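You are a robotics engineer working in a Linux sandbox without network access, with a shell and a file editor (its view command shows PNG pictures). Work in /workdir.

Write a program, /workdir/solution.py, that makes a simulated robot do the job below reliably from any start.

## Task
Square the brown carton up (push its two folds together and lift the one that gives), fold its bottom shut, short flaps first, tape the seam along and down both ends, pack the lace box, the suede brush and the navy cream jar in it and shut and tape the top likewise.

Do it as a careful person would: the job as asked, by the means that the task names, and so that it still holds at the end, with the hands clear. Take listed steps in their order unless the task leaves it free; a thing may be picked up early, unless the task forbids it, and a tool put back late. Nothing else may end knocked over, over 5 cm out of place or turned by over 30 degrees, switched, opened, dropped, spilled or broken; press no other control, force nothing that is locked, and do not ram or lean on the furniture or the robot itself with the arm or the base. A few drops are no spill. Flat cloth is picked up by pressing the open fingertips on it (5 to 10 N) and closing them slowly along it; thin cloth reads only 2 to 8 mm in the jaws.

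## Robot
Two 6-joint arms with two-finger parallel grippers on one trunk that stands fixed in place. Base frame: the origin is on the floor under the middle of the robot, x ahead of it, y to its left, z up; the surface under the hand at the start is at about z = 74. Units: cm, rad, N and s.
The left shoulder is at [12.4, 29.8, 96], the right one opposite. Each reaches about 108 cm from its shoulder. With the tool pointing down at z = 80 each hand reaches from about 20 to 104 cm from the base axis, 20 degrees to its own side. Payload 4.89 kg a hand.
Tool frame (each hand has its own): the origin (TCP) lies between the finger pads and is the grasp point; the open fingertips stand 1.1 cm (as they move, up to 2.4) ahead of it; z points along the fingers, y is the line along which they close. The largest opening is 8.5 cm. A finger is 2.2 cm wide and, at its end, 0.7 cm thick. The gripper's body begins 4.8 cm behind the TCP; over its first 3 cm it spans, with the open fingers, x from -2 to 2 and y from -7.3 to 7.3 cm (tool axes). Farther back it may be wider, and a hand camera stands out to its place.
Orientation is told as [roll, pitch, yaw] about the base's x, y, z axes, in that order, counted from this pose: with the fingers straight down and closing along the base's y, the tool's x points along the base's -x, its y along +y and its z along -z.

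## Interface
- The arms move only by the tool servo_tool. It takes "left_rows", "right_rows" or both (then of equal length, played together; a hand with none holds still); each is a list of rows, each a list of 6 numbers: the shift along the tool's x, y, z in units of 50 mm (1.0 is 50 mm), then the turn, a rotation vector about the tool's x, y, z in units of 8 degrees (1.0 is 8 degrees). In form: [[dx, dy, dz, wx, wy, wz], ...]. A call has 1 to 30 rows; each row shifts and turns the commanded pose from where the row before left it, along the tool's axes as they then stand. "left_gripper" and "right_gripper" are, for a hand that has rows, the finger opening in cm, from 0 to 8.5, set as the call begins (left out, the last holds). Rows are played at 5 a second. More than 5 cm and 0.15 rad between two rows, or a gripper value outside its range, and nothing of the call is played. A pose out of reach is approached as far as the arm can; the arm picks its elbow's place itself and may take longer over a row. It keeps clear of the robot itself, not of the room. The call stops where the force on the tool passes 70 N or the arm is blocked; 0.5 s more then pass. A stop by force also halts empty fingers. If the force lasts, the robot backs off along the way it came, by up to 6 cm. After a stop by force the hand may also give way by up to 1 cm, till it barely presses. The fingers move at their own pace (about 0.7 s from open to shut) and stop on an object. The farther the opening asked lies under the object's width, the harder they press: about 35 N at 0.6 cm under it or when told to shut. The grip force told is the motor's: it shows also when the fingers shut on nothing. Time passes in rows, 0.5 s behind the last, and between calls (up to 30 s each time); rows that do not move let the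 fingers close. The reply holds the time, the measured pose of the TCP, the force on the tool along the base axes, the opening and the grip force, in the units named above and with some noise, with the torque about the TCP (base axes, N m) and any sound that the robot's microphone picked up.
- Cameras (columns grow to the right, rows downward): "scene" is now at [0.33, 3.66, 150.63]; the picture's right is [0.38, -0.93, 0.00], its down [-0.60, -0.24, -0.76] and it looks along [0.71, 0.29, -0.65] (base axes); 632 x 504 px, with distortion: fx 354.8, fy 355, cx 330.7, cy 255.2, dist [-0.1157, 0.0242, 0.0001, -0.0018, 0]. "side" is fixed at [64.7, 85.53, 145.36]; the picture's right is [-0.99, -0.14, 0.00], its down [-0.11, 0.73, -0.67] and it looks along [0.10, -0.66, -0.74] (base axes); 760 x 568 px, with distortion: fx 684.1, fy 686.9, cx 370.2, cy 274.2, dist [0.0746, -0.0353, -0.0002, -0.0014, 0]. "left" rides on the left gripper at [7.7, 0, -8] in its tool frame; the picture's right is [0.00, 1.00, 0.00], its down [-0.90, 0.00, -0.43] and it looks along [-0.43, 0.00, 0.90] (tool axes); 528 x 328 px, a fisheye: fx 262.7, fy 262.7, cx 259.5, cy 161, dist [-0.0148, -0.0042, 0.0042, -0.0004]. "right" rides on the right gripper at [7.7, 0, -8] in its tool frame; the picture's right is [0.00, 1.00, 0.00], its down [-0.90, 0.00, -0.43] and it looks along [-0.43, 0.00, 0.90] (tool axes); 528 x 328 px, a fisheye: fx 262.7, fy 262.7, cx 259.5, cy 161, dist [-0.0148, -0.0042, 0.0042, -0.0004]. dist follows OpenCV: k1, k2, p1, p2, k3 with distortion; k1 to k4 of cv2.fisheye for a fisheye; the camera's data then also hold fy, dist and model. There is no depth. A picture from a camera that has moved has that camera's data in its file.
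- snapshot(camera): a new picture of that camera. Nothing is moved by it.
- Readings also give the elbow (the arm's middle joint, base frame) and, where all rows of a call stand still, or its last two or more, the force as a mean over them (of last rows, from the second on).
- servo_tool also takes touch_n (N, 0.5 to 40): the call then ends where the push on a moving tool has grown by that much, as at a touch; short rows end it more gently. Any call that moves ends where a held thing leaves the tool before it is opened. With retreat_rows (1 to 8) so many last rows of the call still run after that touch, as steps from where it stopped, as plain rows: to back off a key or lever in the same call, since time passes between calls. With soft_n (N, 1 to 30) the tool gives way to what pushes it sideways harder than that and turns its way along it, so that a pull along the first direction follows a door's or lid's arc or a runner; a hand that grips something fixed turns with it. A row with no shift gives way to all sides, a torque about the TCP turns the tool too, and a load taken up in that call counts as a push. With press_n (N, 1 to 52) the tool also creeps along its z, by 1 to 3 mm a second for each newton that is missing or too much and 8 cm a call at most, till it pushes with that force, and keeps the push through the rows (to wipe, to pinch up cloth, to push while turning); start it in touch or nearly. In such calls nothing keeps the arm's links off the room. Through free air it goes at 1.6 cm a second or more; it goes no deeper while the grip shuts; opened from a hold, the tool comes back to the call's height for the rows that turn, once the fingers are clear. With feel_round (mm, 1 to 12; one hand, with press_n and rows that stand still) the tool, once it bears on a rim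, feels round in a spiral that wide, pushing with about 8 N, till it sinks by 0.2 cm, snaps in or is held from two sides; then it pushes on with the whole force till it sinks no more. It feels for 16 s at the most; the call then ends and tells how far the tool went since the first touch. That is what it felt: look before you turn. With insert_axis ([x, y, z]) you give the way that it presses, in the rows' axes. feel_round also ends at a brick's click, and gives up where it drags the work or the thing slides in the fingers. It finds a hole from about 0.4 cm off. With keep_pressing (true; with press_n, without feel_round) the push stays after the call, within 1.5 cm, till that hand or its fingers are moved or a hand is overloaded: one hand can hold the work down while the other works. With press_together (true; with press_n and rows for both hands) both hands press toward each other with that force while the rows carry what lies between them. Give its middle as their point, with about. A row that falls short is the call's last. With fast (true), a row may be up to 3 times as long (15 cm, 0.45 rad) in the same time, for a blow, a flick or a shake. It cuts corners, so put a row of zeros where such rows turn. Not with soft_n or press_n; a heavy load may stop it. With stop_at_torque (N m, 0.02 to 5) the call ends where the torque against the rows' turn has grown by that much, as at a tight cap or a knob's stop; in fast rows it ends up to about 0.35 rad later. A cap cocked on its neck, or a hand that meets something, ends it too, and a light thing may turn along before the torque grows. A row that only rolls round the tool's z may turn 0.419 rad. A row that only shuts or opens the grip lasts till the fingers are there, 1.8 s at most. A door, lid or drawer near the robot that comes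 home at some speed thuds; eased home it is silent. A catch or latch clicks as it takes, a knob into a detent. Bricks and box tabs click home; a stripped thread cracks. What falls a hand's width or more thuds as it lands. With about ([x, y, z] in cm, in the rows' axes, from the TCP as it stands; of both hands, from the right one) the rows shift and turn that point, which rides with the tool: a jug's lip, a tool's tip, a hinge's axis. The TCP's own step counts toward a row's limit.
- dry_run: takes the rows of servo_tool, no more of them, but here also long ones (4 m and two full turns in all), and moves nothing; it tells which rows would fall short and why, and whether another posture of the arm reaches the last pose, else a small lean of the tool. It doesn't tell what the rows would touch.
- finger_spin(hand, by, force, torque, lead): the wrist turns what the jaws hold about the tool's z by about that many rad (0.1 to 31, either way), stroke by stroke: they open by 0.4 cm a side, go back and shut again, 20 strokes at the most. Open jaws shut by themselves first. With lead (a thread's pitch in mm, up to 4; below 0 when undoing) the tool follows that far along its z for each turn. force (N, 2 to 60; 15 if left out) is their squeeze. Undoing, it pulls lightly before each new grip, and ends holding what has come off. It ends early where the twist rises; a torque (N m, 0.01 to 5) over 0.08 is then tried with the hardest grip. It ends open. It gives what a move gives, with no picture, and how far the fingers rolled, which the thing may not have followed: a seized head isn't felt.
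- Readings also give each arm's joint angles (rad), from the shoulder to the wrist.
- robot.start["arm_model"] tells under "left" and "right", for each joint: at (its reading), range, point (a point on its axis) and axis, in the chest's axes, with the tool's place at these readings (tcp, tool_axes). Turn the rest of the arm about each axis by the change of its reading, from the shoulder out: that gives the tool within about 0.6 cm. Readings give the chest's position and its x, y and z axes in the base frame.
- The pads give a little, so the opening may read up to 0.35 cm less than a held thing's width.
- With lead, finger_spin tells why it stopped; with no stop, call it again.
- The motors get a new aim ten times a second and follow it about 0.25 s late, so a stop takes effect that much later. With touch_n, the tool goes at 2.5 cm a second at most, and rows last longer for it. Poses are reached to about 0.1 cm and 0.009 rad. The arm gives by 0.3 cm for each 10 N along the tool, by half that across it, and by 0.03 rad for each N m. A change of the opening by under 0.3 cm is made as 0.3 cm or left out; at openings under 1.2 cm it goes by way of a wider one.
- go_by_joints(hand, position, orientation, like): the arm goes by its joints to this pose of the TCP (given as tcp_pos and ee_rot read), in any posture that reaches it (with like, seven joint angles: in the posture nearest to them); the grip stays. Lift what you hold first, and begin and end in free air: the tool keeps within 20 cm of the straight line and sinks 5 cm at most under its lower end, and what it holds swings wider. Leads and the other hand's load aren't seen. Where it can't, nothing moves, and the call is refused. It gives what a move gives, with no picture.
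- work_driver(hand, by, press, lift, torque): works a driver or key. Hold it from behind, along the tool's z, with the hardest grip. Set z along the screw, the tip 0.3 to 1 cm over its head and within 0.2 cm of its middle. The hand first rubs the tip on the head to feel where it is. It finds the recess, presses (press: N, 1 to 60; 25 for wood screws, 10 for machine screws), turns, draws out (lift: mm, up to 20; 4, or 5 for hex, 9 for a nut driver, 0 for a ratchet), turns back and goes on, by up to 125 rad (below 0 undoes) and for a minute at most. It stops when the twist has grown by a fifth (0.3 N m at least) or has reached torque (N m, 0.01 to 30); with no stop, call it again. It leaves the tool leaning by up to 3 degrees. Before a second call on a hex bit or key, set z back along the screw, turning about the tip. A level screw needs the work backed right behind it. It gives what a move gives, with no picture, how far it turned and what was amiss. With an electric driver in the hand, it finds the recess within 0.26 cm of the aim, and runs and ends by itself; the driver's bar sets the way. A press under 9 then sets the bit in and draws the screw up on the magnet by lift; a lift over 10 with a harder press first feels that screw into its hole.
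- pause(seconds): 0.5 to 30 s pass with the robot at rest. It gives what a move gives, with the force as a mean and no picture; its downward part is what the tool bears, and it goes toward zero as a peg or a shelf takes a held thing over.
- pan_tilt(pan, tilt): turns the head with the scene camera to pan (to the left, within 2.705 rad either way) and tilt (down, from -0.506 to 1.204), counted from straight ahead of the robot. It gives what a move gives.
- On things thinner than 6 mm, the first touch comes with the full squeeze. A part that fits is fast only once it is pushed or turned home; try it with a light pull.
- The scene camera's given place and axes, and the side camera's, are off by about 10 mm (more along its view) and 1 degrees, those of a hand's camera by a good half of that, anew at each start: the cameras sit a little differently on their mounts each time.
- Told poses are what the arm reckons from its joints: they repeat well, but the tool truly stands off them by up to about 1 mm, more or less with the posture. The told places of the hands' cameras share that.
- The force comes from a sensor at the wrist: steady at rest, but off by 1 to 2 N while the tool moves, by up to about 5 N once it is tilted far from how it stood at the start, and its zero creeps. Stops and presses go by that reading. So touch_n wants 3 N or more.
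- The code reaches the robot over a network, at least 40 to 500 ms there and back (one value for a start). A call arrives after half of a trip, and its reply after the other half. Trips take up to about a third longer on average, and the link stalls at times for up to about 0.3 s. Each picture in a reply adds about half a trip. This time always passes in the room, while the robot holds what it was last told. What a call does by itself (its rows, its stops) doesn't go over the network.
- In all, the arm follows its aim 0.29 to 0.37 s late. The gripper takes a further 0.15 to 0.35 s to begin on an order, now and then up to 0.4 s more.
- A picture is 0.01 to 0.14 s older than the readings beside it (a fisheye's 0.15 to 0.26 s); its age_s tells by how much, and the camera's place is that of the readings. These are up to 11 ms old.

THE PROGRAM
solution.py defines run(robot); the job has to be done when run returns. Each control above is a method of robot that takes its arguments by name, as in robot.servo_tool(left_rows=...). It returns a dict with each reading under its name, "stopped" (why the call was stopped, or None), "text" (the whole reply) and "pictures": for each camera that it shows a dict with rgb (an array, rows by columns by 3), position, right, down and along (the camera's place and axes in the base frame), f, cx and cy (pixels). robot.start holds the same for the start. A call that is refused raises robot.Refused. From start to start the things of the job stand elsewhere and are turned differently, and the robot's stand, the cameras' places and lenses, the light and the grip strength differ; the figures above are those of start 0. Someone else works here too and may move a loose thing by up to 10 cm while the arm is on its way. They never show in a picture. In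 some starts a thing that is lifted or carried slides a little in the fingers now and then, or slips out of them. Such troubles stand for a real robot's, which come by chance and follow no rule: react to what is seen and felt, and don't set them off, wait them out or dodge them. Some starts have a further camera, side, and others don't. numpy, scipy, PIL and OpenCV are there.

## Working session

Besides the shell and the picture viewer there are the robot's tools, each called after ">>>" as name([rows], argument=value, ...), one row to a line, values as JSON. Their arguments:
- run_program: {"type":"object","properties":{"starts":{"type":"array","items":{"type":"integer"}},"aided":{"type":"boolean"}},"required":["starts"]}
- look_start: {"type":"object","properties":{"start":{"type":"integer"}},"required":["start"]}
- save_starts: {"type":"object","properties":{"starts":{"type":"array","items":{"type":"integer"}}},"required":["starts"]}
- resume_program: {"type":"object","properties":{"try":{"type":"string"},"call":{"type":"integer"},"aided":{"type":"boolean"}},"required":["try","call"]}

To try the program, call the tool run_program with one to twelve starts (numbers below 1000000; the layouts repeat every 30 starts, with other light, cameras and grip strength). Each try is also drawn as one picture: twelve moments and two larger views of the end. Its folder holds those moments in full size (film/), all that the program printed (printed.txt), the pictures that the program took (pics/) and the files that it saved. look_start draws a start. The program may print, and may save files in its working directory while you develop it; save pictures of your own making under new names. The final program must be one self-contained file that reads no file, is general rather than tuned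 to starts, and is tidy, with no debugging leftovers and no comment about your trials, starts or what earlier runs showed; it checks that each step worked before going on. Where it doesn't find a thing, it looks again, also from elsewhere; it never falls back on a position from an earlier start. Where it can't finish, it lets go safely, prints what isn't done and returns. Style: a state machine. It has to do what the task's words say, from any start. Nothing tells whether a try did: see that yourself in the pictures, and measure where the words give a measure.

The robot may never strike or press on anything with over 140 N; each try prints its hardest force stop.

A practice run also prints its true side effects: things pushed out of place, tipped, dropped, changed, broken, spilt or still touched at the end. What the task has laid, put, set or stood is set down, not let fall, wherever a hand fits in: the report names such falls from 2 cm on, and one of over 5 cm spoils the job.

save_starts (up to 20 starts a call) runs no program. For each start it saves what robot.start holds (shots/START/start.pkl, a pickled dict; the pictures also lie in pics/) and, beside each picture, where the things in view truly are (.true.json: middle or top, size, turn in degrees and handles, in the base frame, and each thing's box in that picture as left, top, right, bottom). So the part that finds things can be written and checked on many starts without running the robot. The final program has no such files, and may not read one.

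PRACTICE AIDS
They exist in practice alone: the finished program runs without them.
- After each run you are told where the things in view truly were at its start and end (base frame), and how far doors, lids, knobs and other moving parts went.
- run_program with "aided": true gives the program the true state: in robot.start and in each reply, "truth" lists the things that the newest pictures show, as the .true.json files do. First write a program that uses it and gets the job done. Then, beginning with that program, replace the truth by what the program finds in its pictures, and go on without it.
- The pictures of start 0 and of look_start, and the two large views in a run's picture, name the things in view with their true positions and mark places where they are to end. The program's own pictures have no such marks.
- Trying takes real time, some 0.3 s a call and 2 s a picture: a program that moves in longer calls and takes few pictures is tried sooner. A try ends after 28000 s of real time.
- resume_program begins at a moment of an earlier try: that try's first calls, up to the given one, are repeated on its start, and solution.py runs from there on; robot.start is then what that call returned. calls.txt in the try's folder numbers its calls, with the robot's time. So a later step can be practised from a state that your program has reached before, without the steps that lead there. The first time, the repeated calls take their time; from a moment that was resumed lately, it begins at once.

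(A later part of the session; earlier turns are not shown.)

```bash
cd /workdir && sed -n 1,520p src/e_job.py
```

```text
# ---------------------------------------------------------------- the job

Grasp = namedtuple('Grasp', 'hand spin tilt opening')
PARKED = {'left': (vec(46, 52, 106), DOWN), 'right': (vec(46, -32, 106), DOWN)}
HOLDING = pointing(20, 25) @ rot(EZ, 10)
FOLDING = rot(EY, -15) @ rot(EX, -35) @ rot(EZ, -90) @ DOWN


class Job:
    """What is known of the bench, and one method for each state; each returns the next state."""

    def __init__(self, robot):
        self.rig = Rig(robot, self.obstacles)
        self.mounts = {hand: np.zeros(6) for hand in SIDE}
        self.furniture = [region(48, 140, -80, 90, 14), region(93, 140, -80, 90, 32), region(-50, 140, 84, 120, 120)]
        self.edge = self.mat = self.station = self.carton = self.stance = self.view = self.latest = None
        self.things, self.lies, self.fallen = {}, {}, set()
        self.gun_home = self.gun_view = self.gun_slide = None
        self.holding_flaps, self.gun_away, self.taped, self.unloaded = False, False, False, None
        self.end = 'bottom'
        self.packed, self.settled, self.postponed = set(), set(), set()
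        self.done = set()
        self.visits = Counter()

    # ------------------------------------------------------------ what is where

    def obstacles(self, *without):
        blocks = self.furniture + ([] if self.carton is None or 'carton' in without else [self.carton])
        without += tuple(hold.name for hold in self.rig.held.values() if hold)
        for name, block in self.things.items():
            if name not in without:
                blocks = blocks + (gun_blocks(block) if name == GUN else [block])
        return blocks

    def inside(self, block):
        return self.stance == 'top open' and self.carton.distance(block.at(z=5)) < 0

    def contents(self):
        return [name for name in ITEMS if self.inside(self.things[name])]

    def ready_to_pack(self):
        """Whether the open carton stands at the work place."""
        return self.stance == 'top open' and math.dist(self.carton[:2], self.station) < 4

    def base(self, block):
        """How thick the card is that an item lies on."""
        return 0.6 if self.inside(block) else 1.2 * (self.stance == 'flat' and block.gap(self.carton) < -0.5)

    def headroom(self, block):
        """How far a hand has to rise from an item before it can travel."""
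        return 21 if self.inside(block) else 5.5 + 2 * (block.height > 5)

    def around(self, name):
        """What a hand has to keep clear of at a thing."""
        if name == GUN:  # it may have fallen on the cloth
            return [other for other in self.obstacles(GUN) if other is not self.furniture[CLOTH]]
        if self.inside(self.things[name]):
            return self.obstacles('carton', name) + walls(self.carton)
        return self.obstacles(name)

    def set_carton(self, stance, x, y, yaw=0.0):
        self.stance, self.carton = stance, Block(x, y, yaw, *STANCES[stance][:3])

    def picture(self, hand):
        self.latest = self.rig.picture(hand).mounted(self.mounts[hand])
        return self.latest

    def look(self, hand, target, distance, bearing=0, slant=0, spins=range(0, 360, 30)):
        """A picture of the target from as near the wished direction as the arm safely gets."""
        rig = self.rig
        wish = rot(rot(EZ, bearing) @ EY, slant) @ EZ
        ways = [(0, 0)] + list(itertools.product((10, 20, 30, 42, 55), range(0, 360, 30)))
        options = [(viewpoint(target, distance, lean, toward, spin), rot(rot(EZ, toward) @ EY, lean) @ EZ)
                   for lean, toward in ways for spin in spins]
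        q = joints(hand, [pose for pose, _ in options], 1.0)
        effort = np.linalg.norm((q - joints(hand, [rig.aim[hand]], None)) * (1, 1, 1, 1, 1, 0.4), axis=1)
        cost = effort + 5 * np.array([np.linalg.norm(direction - wish) for _, direction in options])
        for index in np.argsort(np.nan_to_num(cost, nan=1e3))[:np.isfinite(cost).sum()]:
            pose, direction = options[index]
            sight = target + np.linspace(3, distance, 12)[:, None] * direction
            hidden = self.carton is not None and self.carton.distance(target) > 1 > self.carton.distance(sight).min()
            if not hidden and q[index, 3] < 0.5 and rig.clearance(hand, q[index, None], hand_balls(8.5))[0] > 3:
                rig.travel(hand, pose, 8.5)
                return self.picture(hand)
        if distance < 40:
            return self.look(hand, target, distance + 6, bearing, slant, spins)
        raise Trouble(f'the {hand} camera has no view of {target.round()}')

    def sight_carton(self, *stances):
        """Looks for the carton in one of the stances and notes where it is."""
        last = self.carton
        for bearing, slant, distance in ((180, 0, 28), (150, 25, 30), (210, 25, 36)):
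            distance += 8 * (stances[0] == 'flat')
            view = self.look('left', last.at(z=STANCES[stances[0]][2]), distance, bearing, slant,
                             last.yaw + vec(-20, 0, 20, 160, 200))
            area, yaws = last._replace(length=26, width=26), last.yaw + np.arange(-36, 37, 6)
            fits = {stance: locate([view], carton_shape(stance), area, yaws, 1.4) for stance in stances}
            stance, fit = max(fits.items(), key=lambda pair: pair[1].support)
            unmoved = stance == self.stance and math.dist(fit[:2], last[:2]) < 1 and abs(fit.yaw - last.yaw) < 4
            if fit.support > (0.4 if unmoved and slant else 0.6):  # bent flaps spoil a part of the outline
                self.set_carton(stance, *fit[:3])
                self.view = view
                return self.carton
        raise Trouble(f'the carton is not seen {stances[0]}')

    def recognise(self, name, views, area):
        """Notes where a thing is, and how it lies, if the views show it within the area."""
        def plausible(fit):  # the instruction card shows cartons that are shaped like the brush, but on white paper
            at_card = name == 'suede brush' and fit.support > 0 and fit.x > self.edge + 33
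            return not (at_card and darker_than_ground(views, Block(*fit[:3], *BRUSH[0].size)))

        lies, taken = [GUN_LIE] if name == GUN else ITEMS[name].lies[:1], []
        if name in ITEMS and (name in self.fallen or area is self.carton):
            lies, taken = ITEMS[name].lies, [self.things[other] for other in earlier_items(name)]
        elif name in self.fallen:
            lies = [UPRIGHT, OVERTURNED, ON_EDGE]
        fits = [(locate(views, lie.shape, area, lie.yaws, taken=taken, plausible=plausible), lie) for lie in lies]
        fit, lie = max(fits, key=lambda pair: pair[0].support - pair[1].least_support)
        if fit.support > lie.least_support:
            self.things[name], self.lies[name] = Block(*fit[:3], *lie.size), lie
        return bool(fit.support > lie.least_support)

    def bench(self, name):
        """The part of the table where a thing may lie."""
        if name == GUN:
            return region(self.edge - 10, self.edge + 52, -45 if name in self.fallen else 35, 90)
        return region(self.edge - 3, self.edge + 44, -25, 60)

    def find(self, name):
        """Looks closely at a thing: where it was last, then from other sides, then all over the table."""
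        def look_into_carton(bearing, slant):
            view = self.look('left', self.carton.at(z=self.carton.height), 21, bearing, slant / 2.5)
            return self.recognise(name, [view], self.carton)

        def look_at(target, *way):
            hand = 'right' if target[1] < -8 and not self.holding_flaps else 'left'
            if not self.holding_flaps:
                self.park(OTHER[hand])
            return self.look(hand, target, *way)

        def seen_closely(bearing, slant, again=True):
            last = self.things[name]
            if self.inside(last):
                return look_into_carton(bearing, slant)
            target = last.at(-4 * (name == GUN), 0, last.height)
            distance, size = (32, 50) if name == GUN else (25, 28)
            view = look_at(target, distance, bearing, slant)
            if not self.recognise(name, [view], Block(*target[:2], 0, size, size, 0)):
                return False
            now = self.things[name]
            centred = math.dist(target[:2], now.at(-4 * (name == GUN))[:2]) < 4
            return centred or not again or seen_closely(180, 0, False)

        if name in self.things and any(seen_closely(*way) for way in ((180, 0), (120, 25), (240, 25))):
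            return self.things[name]
        if name in ITEMS and self.stance == 'top open' and look_into_carton(180, 0):
            return self.things[name]
        for x, y in ((12, 0), (30, 5), (30, 35), (15, 58), (35, 65), (20, -22)):
            view = look_at(vec(self.edge + x, y, TABLE), 36)
            if self.recognise(name, [view], self.bench(name)) and seen_closely(180, 0):
                return self.things[name]
        if name in ITEMS:  # the next search allows for every way in which it may lie
            self.fallen.add(name)
        raise Trouble(f'the {name} is not found')

    def park(self, hand):
        if np.linalg.norm(self.rig.pose(hand)[0] - PARKED[hand][0]) > 3:
            self.rig.travel(hand, PARKED[hand], 8.5)

    # ------------------------------------------------------------ finding everything

    def survey(self):
        """Finds the bench and the things on it, and the true places of the cameras from the flat carton."""
        stops = {'left': (((76, 34), 42, 20, 180, 0), ((80, 52), 38, 10, 180, -90),
                          ((80, 22), 38, 8, 180, -165), ((84, 10), 34, 15, 170, 100)),
                 'right': (((78, 16), 40, 25, 215, 20), ((78, 16), 38, 15, 230, -120), ((78, 20), 38, 20, 240, 110))}
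        views, fits, again = {}, {}, self.visits['survey'] - 1
        for hand in ('right', 'left'):
            self.park(OTHER[hand])
            views[hand] = []
            for target, distance, slant, bearing, spin in stops[hand]:
                pose = viewpoint(vec(*target, TABLE), distance + 2 * again, slant + 4 * again, bearing, spin)
                self.rig.travel(hand, pose)
                views[hand].append(self.rig.picture(hand))
            shape = carton_shape('flat')
            rough = locate(views[hand], shape, region(58, 102, 8, 50), range(-45, 46, 5), 1.6)
            self.mounts[hand] = np.zeros(6)
            fits[hand] = refine(views[hand], shape, np.array(rough[:3]), (2, 1.2, 0.7, 0.5), self.mounts[hand])
            if fits[hand].support < 0.65:
                raise Trouble(f'the {hand} camera does not show the flat carton')
        mat_side, self.mat = mat_corner(views['left'] + views['right'])
        self.edge = table_edge(views['left'] + views['right'], mat_side)
        self.furniture = surroundings(self.edge, self.mat)
        self.set_carton('flat', *fits['left'][:3])
        for name in (*ITEMS, GUN):
            if not self.recognise(name, views['left'], self.bench(name)):
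                self.find(name)
        self.station = work_place(self.edge, self.mat)
        return 'align'

    def review(self):
        """Looks for all items again after a hand has met something where the table seemed to be free."""
        for name in ITEMS:
            self.find(name)
        self.park('right')
        return 'align'

    # ------------------------------------------------------------ making room

    def way_to_berth(self, flat):
        """The steps that take the flat carton square to the table's edge, where both arms reach its folds."""
        x, gun = self.edge + 4.5, gun_blocks(self.things[GUN])

        def way_to(y):
            return [flat._replace(x=flat.x + (x - flat.x) * k, y=flat.y + (y - flat.y) * k, yaw=flat.yaw * (1 - k))
                    for k in np.linspace(0.125, 1, 8)]

        def room(way, blocks):
            """The gap to the blocks at the end of a way, less by what the way comes nearer to them."""
            gaps = np.minimum([[step.gap(block) for block in blocks] for step in (flat, *way)], 1)
            return gaps[-1].min() + (gaps.min(0) - gaps[[0, -1]].min(0)).min()

        def merit(y):
            way, fingers = way_to(y), region(x - 4, x + 4, y + 20, y + 23.5)
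            return (room(way, [self.things[name] for name in ITEMS]) + 3 * min(room(way, gun), *map(fingers.gap, gun))
                    - 0.05 * abs(y - self.station[1] - 3))

        return way_to(max(np.arange(20, 42, 0.5), key=merit))

    def align(self):
        """Draws the flat carton to its berth under the fingertips of both hands."""
        rig = self.rig
        flat = self.sight_carton('flat')
        way = self.way_to_berth(flat)
        goal = way[-1]
        if abs(goal.x - flat.x) < 1.5 and abs(goal.y - flat.y) < 2.5 and abs(flat.yaw) < 3:
            return 'gather'
        for name, block in self.things.items():
            if name in ITEMS and min(step.gap(block) for step in way) < min(0.3, flat.gap(block) - 0.2):
                self.find(name)
                if not (self.relocate(name, way) or self.pull(name, way)):
                    raise Trouble(f'there is no way to move the {name} out of the way')
                self.park('right')
                return 'align'
        touch = {'left': ((-1.5, 12, 1.1), rot(EY, -10) @ DOWN),
                 'right': ((-1.5, -13, 1.3), rot(EZ, 40) @ rot(EY, -30) @ DOWN)}

        def tips(block, height):
            return {hand: shifted(fingertip(block.at(*at), axes), 0, 0, height) for hand, (at, axes) in touch.items()}

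        for hand, pose in tips(flat, 6).items():
            rig.travel(hand, pose, 0)
        rig.move(**tips(flat, 0.5), rest=3)
        for hand in SIDE:
            rig.press(hand, -EZ, 6, 1.6, rig.force(hand))
        depth = {hand: rig.aim[hand][0][2] - pose[0][2] for hand, pose in tips(flat, 0).items()}
        lag = 0.6 * unit(goal.at() - flat.at() + 1e-3)
        drawn = {hand: shifted(pose, *lag[:2], depth[hand]) for hand, pose in tips(goal, 0).items()}
        rig.move(**drawn, step=1.2, rest=2)
        self.carton = goal
        rig.move(**tips(goal, 7))
        self.park('right')
        return 'align'

    def way_in(self, block, pose):
        """The poses that lead to an item: along the fingers or, into the carton, straight down."""
        if self.inside(block):
            return [shifted(pose, 0, 0, up) for up in (self.headroom(block), 15, 11, 8, 5, 2.5, 0)]
        return [backed(pose, back) for back in (7, 3, 0)]

    def grasps(self, block, hands, tilts, blocks, margin=0.0, wrist=0.0):
        """The ways to take or leave an item that are in reach and clear of the blocks, best first."""
        options, found = list(itertools.product(range(0, 360, 15 if block.length < 5 else 180), tilts)), []
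        poses = [on_item(block, spin, tilt, self.base(block)) for spin, tilt in options]
        ways = [self.way_in(block, pose) + [shifted(pose, 0, 0, 5.5)] for pose in poses]
        for hand, play in itertools.product(hands, (2.8, 1.4, 0.9)[:2 + self.inside(block)]):
            gaps, heights = (self.rig.clearances(hand, ways, block.width + play, solids, 0.5 + margin)
                             for solids in (blocks, [TABLETOP]))
            for index in np.flatnonzero(np.minimum(gaps - margin / 2, heights) > 0.2):
                grasp = Grasp(hand, *options[index], block.width + play)
                twist = abs(joints(hand, [poses[index]])[0, 5] - wrist)
                askew = abs(wrap(grasp.spin, 90)) / 15 * (block.length > block.width)
                room = min(play, 2 * gaps[index]) + min(gaps[index], 2)
                if askew < play:
                    found.append((abs(grasp.tilt) / 20 + 0.3 * twist + askew + 0.5 * (hand == 'right') - room, grasp))
        return [grasp for _, grasp in sorted(found)]

    def packing_grasps(self, name, block, margin=0.0):
        """The ways to take an item when its turn comes, with the open carton standing by."""
        carton = self.carton if self.ready_to_pack() else Block(*self.station, 0.0, *STANCES['top open'][:3])
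        gone = earlier_items(name) if self.stance == 'flat' else ()
        blocks = self.obstacles('carton', name, *gone) + [carton._replace(length=19.5, width=26.5)]
        blocks = self.around(name) if self.inside(block) else blocks
        return self.grasps(block, ['left'], [ITEMS[name].tilt], blocks, margin, math.radians(ITEMS[name].spin))

    def work_zones(self):
        """The parts of the table that the carton and the hands at it will take up."""
        x, y = self.station
        zones = [region(x - 30, x + 11.5, y - 19.5, y + 25)]
        if self.stance == 'flat':
            zones += [region(x - 30, self.carton.x + 7.5, min(self.carton.y - 26.5, y - 22), y), self.carton]
        return zones

    def hinders(self, block, margin=0.0):
        return any(block.gap(zone) <= margin for zone in self.work_zones())

    def well_placed(self, name, block, margin=0.0):
        """Whether an item is out of the way of the work on the carton and can be taken for packing."""
        return not self.hinders(block, margin) and bool(self.packing_grasps(name, block, margin))

    def handy(self, block, blocks):
        """Whether the packing hand can take an item without leaning far."""
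        return bool(self.grasps(block, ['left'], range(-30, 31, 10), blocks, 0.6))

    def relocate(self, name, reserved=()):
        """Carries an item to a free place beside or behind the carton. Tells whether there is a way."""
        block, blocks = self.things[name], self.obstacles(name) + list(reserved)
        ways = {}
        for grasp in self.grasps(block, SIDE, range(-55, 36, 5), self.around(name)):
            ways.setdefault((grasp.hand, grasp.tilt), grasp)
        yaws = range(0, 180 if block.length > block.width else 1, 30)
        spots = [block._replace(x=x, y=y, yaw=yaw) for x in self.edge + np.arange(7, 37, 1.5) for y in range(-10, 50, 2)
                 for yaw in yaws if ways and math.dist((x, y), SHOULDER[:2]) < 94]
        spots.sort(key=lambda spot: math.dist(spot[:2], block[:2]) + math.dist(spot[:2], SHOULDER[:2]))
        for for_good, spot in itertools.product((True, False)[:1 + bool(reserved)], spots):
            if (all(spot.gap(other) > (3.2 if other.height < 5 else 2) for other in blocks)
                    and (not for_good or self.well_placed(name, spot, 0.8))):
                for grasp in ways.values():
                    for there in self.grasps(spot, [grasp.hand], [grasp.tilt], blocks):
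                        self.packed.discard(name)
                        self.pick(name, grasp)
                        self.put(there.hand, on_item(spot, there.spin, there.tilt, 0), there.opening)
                        self.things[name] = spot
                        return True
        return False

    def pull_ends(self, name, blocks):
        """The places that a thing can be slid to, those where it can be taken first."""
        block = self.things[name]
        goal = (self.gun_home if name == GUN else self.slot(name) if self.inside(block) else SHOULDER)[:2]
        ends = []
        for length, bearing in itertools.product((10, 6, 3, 1.5), range(0, 360, 20)):
            trail = [block._replace(x=block.x + k * length * cos(bearing), y=block.y + k * length * sin(bearing))
                     for k in (0.3, 0.55, 0.8, 1)]
            end = trail[-1]
            if end.x > self.edge + 5 and all(part.gap(other) > min(0.3, block.gap(other) - 0.1)
                                             for part in trail for other in blocks):
                stuck = name == GUN or not self.handy(end, blocks)
                off = math.dist(end[:2], goal)
                if not stuck or off < math.dist(block[:2], goal) - 1.5:
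                    ends.append((stuck, off, end))
        return [end for _, _, end in sorted(ends)]

    def pull(self, name, reserved=()):
        """Slides a thing under the shut fingers toward a place where it can be taken. Tells whether there is a way."""
        rig, block = self.rig, self.things[name]
        blocks, spare = self.around(name), (block.length - block.width) / 2
        outward = math.degrees(math.atan2(block.y - SHOULDER[1], block.x - SHOULDER[0]))
        starts = [fingertip(block.at(along, 0, self.base(block) + block.height),
                            pointing(outward + swerve, dip) @ rot(EZ, spin))
                  for along in ((3,) if name == GUN else (0, spare, -spare))
                  for swerve in sorted(range(-150, 181, 30), key=abs)
                  for dip in (60, 70, 80, 50, 40, 32, 22) for spin in (0, 14, -14, 90, -90, 180)]
        rises = np.linspace(0, self.headroom(block) - 2, 7)
        gaps = rig.clearances('left', [[shifted(start, 0, 0, up) for up in rises] for start in starts], 0, blocks, 0.4)
        starts = [start for start, gap in zip(starts, gaps) if gap > 0.4]
        ends = self.pull_ends(name, blocks) if starts else []
        for end in [end for end in ends if all(end.gap(other) > 0.5 for other in reserved)]:
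            shift = end.at() - block.at()
            ways = [[shifted(start, *shift / 2)] + [shifted(start, *shift[:2], up) for up in rises] for start in starts]
            for index in np.flatnonzero(rig.clearances('left', ways, 0, blocks + [TABLETOP], 0.4) > 0.4):
                start = starts[index]
                self.park('right')
                rig.travel('left', shifted(start, 0, 0, rises[-1]), 0)
                zero = rig.feel('left')
                rig.move(left=shifted(start, 0, 0, -1.5), step=0.5, touch_n=4)
                rig.feel('left')
                rig.press('left', -EZ, 9 if name == GUN else 4.5, 1.5, zero)
                rig.move(left=shifted(rig.aim['left'], *shift), step=0.8, rest=2)
                self.things[name] = end
                rig.move(left=ways[index][-1], step=2)
                rig.grip('left', 8.5)
                return True
        return False

    def gather(self):
        """Moves the items that lie in the way, or too far off to be packed past the standing carton."""
        def draw_nearer(name):
            return not self.handy(self.things[name], self.around(name)) and self.pull(name)

        def clear_away(name):
            zones = self.work_zones()
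            return self.hinders(self.things[name]) and (self.relocate(name, zones) or self.pull(name, zones))

        misplaced = [name for name in ITEMS if not self.well_placed(name, self.things[name])]
        misplaced.sort(key=lambda name: self.things[name].x)
        for action, name in itertools.product((self.relocate, draw_nearer, clear_away), misplaced):
            if self.well_placed(name, self.find(name)) or action(name):
                self.park('right')
                self.find(name)
                return 'gather'
        for name in misplaced:  # one that is merely far off is fetched once the others are packed
            if self.hinders(self.things[name]):
                raise Trouble(f'there is no way to move the {name}')
        return 'square'

    # ------------------------------------------------------------ taking and putting

    def pick(self, name, grasp):
        """Takes an item and lifts it clear."""
        rig, hand, block = self.rig, grasp.hand, self.things[name]
        self.park(OTHER[hand])
        pose, headroom = on_item(block, grasp.spin, grasp.tilt, self.base(block)), self.headroom(block)
        rig.travel(hand, self.way_in(block, pose)[0], grasp.opening)
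        view, shapes = self.picture(hand), [lie.shape for lie in ITEMS[name].lies if lie.size == self.lies[name].size]
        if all(refine([view], shape, np.array(block[:3]), (0.8,)).support < 0.4 for shape in shapes):
            raise Trouble(f'the {name} is no longer where it was')
        blocked = rig.move(**{hand: pose}, step=0.5, touch_n=10)
        if blocked:  # perhaps by a neighbour, which narrower fingers pass
            rig.move(**{hand: backed(rig.aim[hand], 2)})
            rig.grip(hand, block.width + 0.9)
            blocked = rig.move(**{hand: pose}, step=0.5, touch_n=10)
        if blocked:
            pose = shifted(rig.aim[hand], 0, 0, 0.5)
            if name not in self.fallen:  # one that has fallen may lie on top of something
                raise Trouble(f'the fingers meet something beside the {name}')
            rig.move(**{hand: pose})
        rig.grip(hand, min(block.width, block.height) - 1.2)
        if min(abs(rig.opening(hand) - size) for size in (block.width, block.height)) > 0.75:
            rig.grip(hand, grasp.opening)
            raise Trouble(f'the {name} is not in the fingers')
        self.note_hold(name, hand, pose, grasp.opening, headroom)
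        rig.move(**{hand: shifted(pose, 0, 0, headroom)}, step=1.5)

    def note_hold(self, name, hand, pose, opening, headroom):
        block = self.things[name]
        if name == GUN:
            balls = GUN_BALLS * (1, self.gun_side(), 1, 1)
        else:
            balls = [(x * (block.length - block.width) / 2, 0, self.base(block) + block.height / 2,
                      max(block.width, block.height) / 2 + 0.2) for x in (-1, 0, 1)]
        balls = np.array([(*(block.at(*middle) - pose[0]) @ pose[1], radius) for *middle, radius in balls])
        self.rig.held[hand] = Hold(name, self.rig.opening(hand), balls, pose, opening, headroom)

    def put(self, hand, pose, opening, headroom=5.5, slack=1.6):
        """Lowers a held thing till it stands, lets go and draws the hand back."""
        rig = self.rig
        rig.travel(hand, shifted(pose, 0, 0, headroom))
        rig.move(**{hand: shifted(pose, 0, 0, -1.5)}, step=0.5, touch_n=5)
        if rig.pose(hand)[0][2] > pose[0][2] + slack:
            raise Trouble(f'the {rig.held[hand].name} meets something on its way down')
        rig.held[hand] = None
        rig.grip(hand, opening)
        rig.move(**{hand: shifted(pose, 0, 0, headroom)}, step=2)

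    def put_back(self, hand):
        _, _, _, pose, opening, headroom = self.rig.held[hand]
        if pose is None:  # the gun, held for taping
            self.rig.travel(hand, shifted(self.on_gun(self.gun_home, vec(0, 0, 0)), 0, 0, 7))
            self.watch_gun()
            pose, self.things[GUN] = self.on_gun(self.gun_home, vec(0, 0, 0)), self.gun_home
        self.put(hand, pose, opening, headroom, math.inf)

    # ------------------------------------------------------------ squaring and turning the carton

    def square(self):
        """Pushes the two folds together, lifts the one that gives and bends the walls past upright."""
        rig = self.rig
        flat = self.sight_carton(*dict.fromkeys((self.stance, 'flat')))
        if self.stance == 'squared':
            self.done.add('square the carton up')
            return 'stand'
        if abs(flat.x - self.edge - 4.5) > 2 or abs(flat.yaw) > 4:
            return 'align'

        def room_beside_gun(along, opening):
            way = [two_fingers('left', flat.at(along, 21.15, height), 0, opening) for height in (0.15, 1.5, 3, 5)]
            return min(0.5, rig.clearances('left', [way], opening, gun_blocks(self.things[GUN]), 0)[0])

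        along, opening = max(((0, 6), (-1.2, 6), (-1.6, 4)), key=lambda way: room_beside_gun(*way))
        stop, fold = flat.at(along, 20.45, 0.15), flat.at(0, -20.45, 0.9)

        def at_folds(height, left=0.7, right=-0.9):
            return {'left': two_fingers('left', stop + (0, left, height), 0, opening),
                    'right': one_jaw(fold + (0, right, height), 25)}

        rig.travel('left', at_folds(7)['left'], opening)
        rig.travel('right', at_folds(7)['right'], 8.5)
        if rig.move(**at_folds(1.5), touch_n=12):
            raise Trouble('a hand meets something beside the folds', 'review')
        rig.move(**at_folds(0), step=0.5, rest=3)
        zero = rig.force('right')
        rig.move(**at_folds(0, -0.3, 0.7), step=0.5, rest=3)
        if (zero - rig.force('right'))[1] < 3:
            raise Trouble('the folds are not between the fingers')
        slide = stop[1] - 12 - self.station[1]

        def raised(angle):
            part = float(np.clip((angle - 30) / 50, 0, 1))
            shift = vec(0, -slide * part, 0)
            return (two_fingers('left', stop + shift + (0, -0.3, 1.1 * part), 34 * part, opening),
                    one_jaw(fold + shift + (0, 16.9 - 16.2 * cos(angle), 15.3 * sin(angle)), 25 + angle / 4.5))

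        def bent(angle, deeper=0.0):
            hinge = vec(flat.x, self.station[1] - 12, TABLE + 0.3)
            return shifted(on_corner(hinge, angle, 90 - angle / 2, min(30, angle / 2 - 32)), 0, 0, -deeper)

        left, right = map(list, zip(*map(raised, range(5, 101, 5))))
        self.set_carton('squared', flat.x, self.station[1])
        rig.move(left=left, right=right + [bent(102)], step=1, turn=4, rest=3)
        with suppress(Trouble):  # walls that give way under the hand only bend further, as they are meant to
            rig.press('right', -EZ, 16, 1.4, zero)
        deeper = (bent(102)[0] - rig.aim['right'][0])[2]
        rig.move(left=[shifted(rig.aim['left'], 0, 3, 1.5), shifted(rig.aim['left'], -6, 16, 20)])
        rig.move(right=[bent(angle, deeper * (127 - angle) / 25) for angle in (108, 114, 119, 124)], step=1.5)
        rig.move(right=[bent(angle) for angle in range(127, 151, 4)], step=0.4, touch_n=15)
        rig.move(right=[bent(angle) for angle in range(132, 91, -5)], step=1.5)
        rig.move(right=[shifted(rig.aim['right'], 0, -2, 1.5), shifted(rig.aim['right'], -3, -10, 6)], step=1.5)
```

```bash
cd /workdir && sed -n 520,1095p src/e_job.py | head -330
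```

```text
        rig.move(right=[shifted(rig.aim['right'], 0, -2, 1.5), shifted(rig.aim['right'], -3, -10, 6)], step=1.5)
        return 'square'

    def move_carton(self, after, x, y):
        """Takes the carton between both hands and sets it down at a place; a new stance has its near side up."""
        rig, carton, contents = self.rig, self.carton, self.contents()
        start = carton.at(STANCES[self.stance][3], 0, STANCES[self.stance][4])
        end = vec(x, y, TABLE + STANCES[after][4])
        offset = (0, 0) if self.stance == 'bottom shut' else (-0.5, 1.0)

        def hands(part, gap, lift):
            angle = 90 if after == self.stance else 90 * part
            middle = start + (end - start) * part
            middle[2] = TABLE + lift + (start[2] - TABLE) * cos(angle) + (end[2] - TABLE) * sin(angle)
            return at_ends(middle, carton.yaw * (1 - part), angle, gap, offset)

        for hand, pose in hands(0, 5, 3).items():
            rig.travel(hand, pose, 6)
        rig.move(**hands(0, 3.5, 0), rest=3)
        zero = {hand: rig.force(hand) for hand in SIDE}

        def squeeze():
            return sum((rig.force(hand) - zero[hand])[1] * side for hand, side in SIDE.items()) / 2

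        gap = -0.2
        rig.move(**hands(0, gap, 0), step=0.6, rest=3)
        while squeeze() < 8 and gap > -1.2:
            gap -= max(0.1, (10 - squeeze()) * 0.035)
            rig.move(**hands(0, gap, 0), rest=3)
        if squeeze() < 8:
            rig.move(**hands(0, 4, 0))
            raise Trouble('the carton is not between the hands')
        way = [hands(part, gap, 1.5) for part in np.linspace(0, 1, 16)]
        rig.move(**{hand: [poses[hand] for poses in way] for hand in SIDE}, step=2.2, rest=3)
        rig.move(**hands(1, gap, -1.2), step=0.3, touch_n=4)
        rig.move(**{hand: [shifted(rig.aim[hand], 0, side * out, up) for out, up in ((1.5, 0), (5, 2))]
                    for hand, side in SIDE.items()}, step=1)
        self.set_carton(after, x - STANCES[after][3], y)
        for name in contents:
            block = self.things[name]
            self.things[name] = block._replace(x=block.x + x - carton.x, y=block.y + y - carton.y)

    def stand(self):
        """Stands the squared carton on its top flaps."""
        self.sight_carton('squared', 'bottom open')
        if self.stance == 'squared':
            self.move_carton('bottom open', *self.station)
        return 'short_flaps'

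    def lay_over(self):
        """First half of turning the carton upright."""
        self.sight_carton('bottom shut')
        self.move_carton('on its side', self.edge + 7, self.station[1])
        return 'set_upright'

    def set_upright(self):
        self.sight_carton('on its side')
        self.move_carton('top open', *self.station)
        self.end = 'top'
        return 'pack'

    # ------------------------------------------------------------ flaps

    def rim(self):
        return STANCES[self.end + ' open'][4] + HALF_WALL

    def short_flaps(self):
        """Bends both short flaps far in, so that they spring back to lie flat."""
        rig = self.rig
        carton = self.sight_carton(*(f'{self.end} {flaps}' for flaps in ('open', 'half shut', 'shut')))
        turn = rot(EZ, carton.yaw)
        self.set_carton(self.end + ' half shut', *carton[:3])

        def pose(hand, angle):
            side = SIDE[hand]
            lean = np.interp(angle, [100, 150, 175], [25, 14, 4])
            axes = turn @ rot(EY, -18 * (hand == 'right')) @ rot(EX, -side * lean) @ rot(EZ, -side * 90) @ DOWN
            return on_flap(carton.at(2, side * 12.1, self.rim() - 0.4), -side * turn @ EY, angle,
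                           np.interp(angle, [90, 150], [5.5, 4.5]), axes)

        for hand in SIDE:
            rig.travel(hand, shifted(pose(hand, -30), 0, SIDE[hand], 2), 0)
        sweep = {hand: [pose(hand, angle) for angle in np.linspace(-15, 165, 20)] for hand in SIDE}
        rig.move(**sweep, step=1.5, rest=3)
        behind = max(np.linalg.norm(rig.pose(hand)[0] - rig.aim[hand][0]) for hand in SIDE)
        for hand, side in SIDE.items():  # the carton may have slid: each flap is drawn on till it resists
            rig.move(**{hand: shifted(rig.aim[hand], *(1.2 * side * turn @ EY))}, step=0.15, touch_n=4)
        rig.move(**{hand: [pose(hand, 145), pose(hand, 125), pose(hand, 100), shifted(pose(hand, 80), 0, 0, 3),
                           shifted(pose(hand, 80), -3, 9 * side, 6)] for hand, side in SIDE.items()}, step=2)
        if behind > 1.2:
            raise Trouble('a short flap does not fold in')
        return 'long_flaps'

    def long_flaps(self):
        """Folds both long flaps down and leaves the right hand holding them."""
        rig = self.rig
        self.taped = False
        self.release_flaps()
        self.park('right')
        carton = self.sight_carton(self.end + ' half shut', self.end + ' shut')
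        turn, rim = rot(EZ, carton.yaw), self.rim()
        self.set_carton(self.end + ' half shut', *carton[:3])

        def hands(angle):
            radius = np.interp(angle, [-15, 15], [7.1, 6.5])
            return {'left': on_flap(carton.at(8.7, 1, rim), -turn @ EX, angle, radius, turn @ FOLDING),
                    'right': on_flap(carton.at(-8.7, 1, rim), turn @ EX, angle, 6.5, turn @ HOLDING)}

        def sweep(*angles):
            return {hand: [hands(angle)[hand] for angle in np.linspace(*angles)] for hand in SIDE}

        rig.travel('right', shifted(hands(-20)['right'], -2, -2, 2), 0)
        rig.travel('left', shifted(hands(-20)['left'], 1, 8, 4), 0)
        rig.move(**hands(-20), step=2, rest=3)
        self.unloaded = rig.force('right')
        if rig.move(**sweep(-15, 65, 11), step=0.5, touch_n=17):
            rig.move(**{hand: shifted(rig.aim[hand], 2.5 * side, 0, 0) for hand, side in SIDE.items()}, step=1)
            raise Trouble('the long flaps jam', 'short_flaps')
        rig.move(**sweep(72, 88, 3), step=1, rest=2)
        rig.move(right=[fingertip(carton.at(x, y, rim + 0.8), turn @ HOLDING) for x, y in ((-1, 1), (1.8, 1.5))],
                 left=shifted(hands(90)['left'], *(4 * turn @ EY)), step=1.2, rest=3)
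        self.hold_flaps()
        self.set_carton(self.end + ' shut', *carton[:3])
        rig.move(left=[shifted(rig.aim['left'], 0, 3, 4), shifted(rig.aim['left'], -2, 12, 8)])
        rig.grip('left', 8.5)
        return 'take_gun'

    def hold_flaps(self):
        self.holding_flaps = True
        self.rig.press('right', -EZ, 12, 3, self.unloaded)

    def release_flaps(self):
        rig = self.rig
        if self.holding_flaps:
            self.holding_flaps = False
            if not self.taped:  # the flaps spring up
                self.carton = self.carton._replace(height=self.rim() + 6)
            rig.move(right=[shifted(rig.aim['right'], 0, 0, 3), shifted(rig.aim['right'], -8, -8, 8)], step=2)

    # ------------------------------------------------------------ tape

    def on_gun(self, gun, pivot):
        """The pose that holds the lying gun, turned about a point of it if the wrist's range asks for that."""
        for turn in range(25):
            axes = rot(EZ, gun.yaw - turn)
            pose = self.despite_slide((gun.at(*pivot) + axes @ (GUN_GRIP - pivot), axes @ GUN_TOOL))
            if reachable('left', [pose, shifted(pose, -2, 0, 8)]):
                return pose
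        raise Trouble('the handle of the tape gun is out of reach')

    def grasp_gun(self, gun):
        rig = self.rig
        self.gun_slide = np.zeros(3), np.eye(3)
        pose = self.on_gun(gun, GUN_GRIP)
        rig.travel('left', shifted(pose, -2, 0, 8), 6)
        fit = refine([self.picture('left')], GUN_SHAPE, np.array(gun[:3]), (0.8, 0.5))
        if fit.support < 0.4 or math.dist(fit[:2], gun[:2]) > 1:
            raise Trouble('the tape gun is no longer where it was')
        if rig.move(left=[shifted(pose, 0, 0, 4), pose], step=0.5, touch_n=10):
            raise Trouble('the fingers meet something beside the handle of the tape gun')
        rig.grip('left', 0)
        if abs(rig.opening('left') - 2.2) > 0.5:
            rig.grip('left', 6)
            raise Trouble('the tape gun is not in the fingers')
        if not self.gun_home or math.dist(gun[:2], self.gun_home[:2]) > 3:
            self.gun_home = gun
        self.gun_away = True
        rig.held['left'] = Hold(GUN, rig.opening('left'), np.c_[in_hand(GUN_BALLS), GUN_BALLS[:, 3]], None, 6, 5.5)
        rig.move(left=shifted(pose, 0, 0, 0.6), rest=2)
        self.gun_view = self.picture('left')
        rig.move(left=shifted(pose, 0, 0, 7), step=1.5)

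    def watch_gun(self, most=180):
        """Looks how far the gun has slid in the jaws since it was grasped."""
        self.gun_slide = shift, turn = slide(self.gun_view, self.picture('left'), 'red', in_hand(GUN_MARKS))
        balls = np.c_[in_hand(GUN_BALLS) @ turn.T + shift, GUN_BALLS[:, 3]]
        self.rig.held['left'] = self.rig.held['left']._replace(balls=balls)
        if turn[0, 0] < cos(most):
            raise Trouble('the tape gun has turned in the fingers')

    def despite_slide(self, pose):
        shift, turn = self.gun_slide
        return pose[0] - pose[1] @ turn.T @ shift, pose[1] @ turn.T

    def take_gun(self):
        if self.gun_away:
            return 'return_gun'
        self.hold_flaps()
        self.sight_carton(self.end + ' shut')
        self.grasp_gun(self.find(GUN))
        return 'tape'

    def with_gun(self, along, height, lean, aside=0.0):
        """The pose that has the roller's axis at a place over the seam; the gun leans toward the far end."""
        carton = self.carton
        turn = rot(EZ, carton.yaw)
        nose, flank = turn @ vec(0, -sin(lean), -cos(lean)), -turn @ EX
        axes = np.column_stack([nose, np.cross(flank, nose), flank])
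        roller = carton.at(aside, along, carton.height + height)
        return self.despite_slide((roller - axes @ (GUN_ROLLER - GUN_GRIP), axes @ GUN_TOOL))

    def tape(self):
        """Rolls one strip up the right end, along the seam and down the left end, and cuts it."""
        rig, carton = self.rig, self.carton
        seam = rot(EZ, carton.yaw) @ EY
        zeros = {}

        def way(*stops):
            return [self.with_gun(*stop) for stop in stops]

        def roll(direction, stops, reach):
            """Presses the roller on and rolls it through the stops."""
            depth, leans = 0.0, sorted(zeros)
            for along, height, lean in stops:
                pose = self.with_gun(along, height, lean)
                rig.move(left=shifted(pose, *(depth * direction)), step=1.2, turn=3, rest=3)
                zero = [np.interp(lean, leans, [zeros[key][axis] for key in leans]) for axis in range(3)]
                rig.press('left', direction, 7, reach, np.array(zero))
                depth = (rig.aim['left'][0] - pose[0]) @ direction

        rig.travel('left', self.with_gun(12, 8, 55, 7))
        self.watch_gun(8)
        for along, lean in ((12, 55), (0, 25), (-12, 5)):
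            rig.move(left=self.with_gun(along, 7, lean, 7), step=3, rest=4)
            zeros[lean] = rig.force('left')
        rig.move(left=way((-16, 5, -8, 5), (-17.5, 2, -18), (-15.5, -5.5, -20)), step=2.5, rest=4)
        zeros[-20] = rig.force('left')
        rig.sync('left')
        self.watch_gun()
        rig.heard.clear()
        roll(seam, [(-14.2, height, -20) for height in (-5.5, -3, -0.2)], 3.5)
        rig.move(left=way((-12.9, 1.2, -18), (-12.3, 2.1, -12), (-11.3, 2.1, 0)), step=1, turn=3)
        roll(-EZ, [(-11, 1.5, 5), (-9, 1.5, 12)], 3)
        if not any('rip' in sound for sound in rig.heard):
            raise Trouble('no tape comes off the roll')
        axes = rig.aim['right'][1]
        aside = [fingertip(carton.at(-5.5, 0, carton.height + up), axes) for up in (1, 0)]
        rig.move(right=[shifted(rig.aim['right'], -1, -0.5, 1.8), *aside], step=2, rest=3)
        self.hold_flaps()
        roll(-EZ, [(along, 1.0, np.interp(along, [-11, -4, 11.3], [5, 25, 55])) for along in (-9, -4, 1, 6, 11.3)], 3)
        rig.move(left=way((12.2, 1.1, 55), (13.3, 0.9, 55), (14, 0.1, 55)), step=1)
        roll(-seam, [(14, -0.8, 55), (14, -3, 55), (14, -5.5, 55)], 3.5)
        depth = rig.aim['left'][0] - self.with_gun(14, -5.5, 55)[0]
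        for lean in (47, 43, 40, 37):
            if not any('snap' in sound for sound in rig.heard):
                rig.move(left=shifted(self.with_gun(14, -5.5, lean), *depth), turn=2, rest=3)
        self.taped = True
        rig.move(left=way((16, -5.5, 42), (19, -2, 38)), step=1.5)
        return 'return_gun'

    def return_gun(self):
        """Lays the gun back and sees that it lies as it did; one that has fallen is brought back step by step."""
        if self.rig.held['left']:
            self.put_back('left')
        if GUN in self.fallen:
            self.park('left')
            self.release_flaps()
        gun, home = self.find(GUN), self.gun_home
        lie, near = self.lies[GUN], math.dist(gun[:2], home[:2]) < 2.5 and abs(wrap(gun.yaw - home.yaw)) < 12
        if lie is not OVERTURNED and lie is not ON_EDGE and near:
            self.gun_away = False
            self.fallen.discard(GUN)
            return 'inspect' if self.taped else 'take_gun' if self.holding_flaps else 'long_flaps'
        if GUN not in self.fallen:
            self.fallen.add(GUN)
            return 'return_gun'
        for name in ITEMS if self.end == 'bottom' else ():  # the gun may have struck them
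            self.recognise(name, [self.latest], self.things[name]._replace(length=24, width=24))
        means = [self.swing_gun] if near else [self.slide_gun, self.carry_gun, self.swing_gun]
        if not (any(move() for move in ([self.topple_gun] if lie is ON_EDGE else means)) or self.pull(GUN)):
            raise Trouble('there is no way to bring the tape gun back')
        return 'return_gun'

    def gun_side(self):
        return -1 if self.lies[GUN] is OVERTURNED else 1

    def gun_gaps(self, gun):
        return np.array([part.gap(other) for part in gun_blocks(gun) for other in self.around(GUN)])

    def onto_table(self, gun):
        """How far the gun's roll lies behind the table's front edge, which is cut back at its left end."""
        x, y, _ = gun.at(3)
        return x - self.edge - max(0.5 * (y - self.mat - 55), 0)

    def clear_way(self, hand, way, opening=4.2):
        unbroken = np.abs(np.diff(joints(hand, way, None)[:, 5])).max() < 2
        return unbroken and self.rig.clearances(hand, [way], opening, self.around(GUN) + [TABLETOP], 0.5)[0] > 0.2

    def take_handle(self, hand, pose):
        """Grips the handle of the fallen gun, which may rest on something."""
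        rig = self.rig
        self.park(OTHER[hand])
        rig.travel(hand, shifted(pose, 0, 0, 8), 4.2)
        if rig.move(**{hand: pose}, step=0.5, touch_n=10):
            rig.move(**{hand: shifted(rig.aim[hand], 0, 0, 0.5)})
        rig.grip(hand, 0)
        if abs(rig.opening(hand) - 2.2) > 0.5:
            rig.grip(hand, 4.2)
            raise Trouble('the tape gun is not in the fingers')
        self.note_hold(GUN, hand, pose, 5, 10)

    def lay_gun(self, hand, way, spot):
        """Takes the held gun along a way at whose end it lies at the spot, and lets go."""
        rig = self.rig
        rig.move(**{hand: way[:-1]}, step=2, turn=5)
        rig.move(**{hand: shifted(way[-1], 0, 0, -0.3)}, step=0.5, touch_n=8)
        rig.held[hand], self.things[GUN] = None, spot
        rig.grip(hand, 5)
        rig.move(**{hand: shifted(way[-1], 0, 0, 8)}, step=2)

    def slide_gun(self):
        """Slides the gun by its handle to its place, or half of the way. Tells whether there is a way."""
        gun, home, side = self.things[GUN], self.gun_home, self.gun_side()
        change = vec(home.x - gun.x, home.y - gun.y, wrap(home.yaw - gun.yaw))
        for count, late in itertools.product((20, 10), (1, 2.5, 0.5)):
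            trail = [Block(*gun[:3] + change * (k, k, k ** late), *gun[3:]) for k in np.linspace(0, 1, 20)]
            gaps = np.array([self.gun_gaps(step) for step in trail])
            free = (gaps[:count] > np.minimum(gaps[[0, -1]].min(0) - 0.1, 1.5)).all()
            for tilt, spin in itertools.product((15, 0, 30, -15), (0, 180)) if free else ():
                way = [on_handle(step, side, spin, tilt) for step in trail[:count]]
                if self.clear_way('left', [shifted(way[0], 0, 0, 8), *way, shifted(way[-1], 0, 0, 8)]):
                    self.take_handle('left', way[0])
                    raised = (self.rig.aim['left'][0] - way[0][0])[2] + 0.3
                    self.lay_gun('left', [shifted(pose, 0, 0, raised) for pose in way] + way[-1:], trail[count - 1])
                    return True
        return False

    def can_carry(self, gun, side, spin):
        return self.clear_way('left', [shifted(on_handle(gun, side, spin), 0, 0, up) for up in (0, 5, 10)])
```

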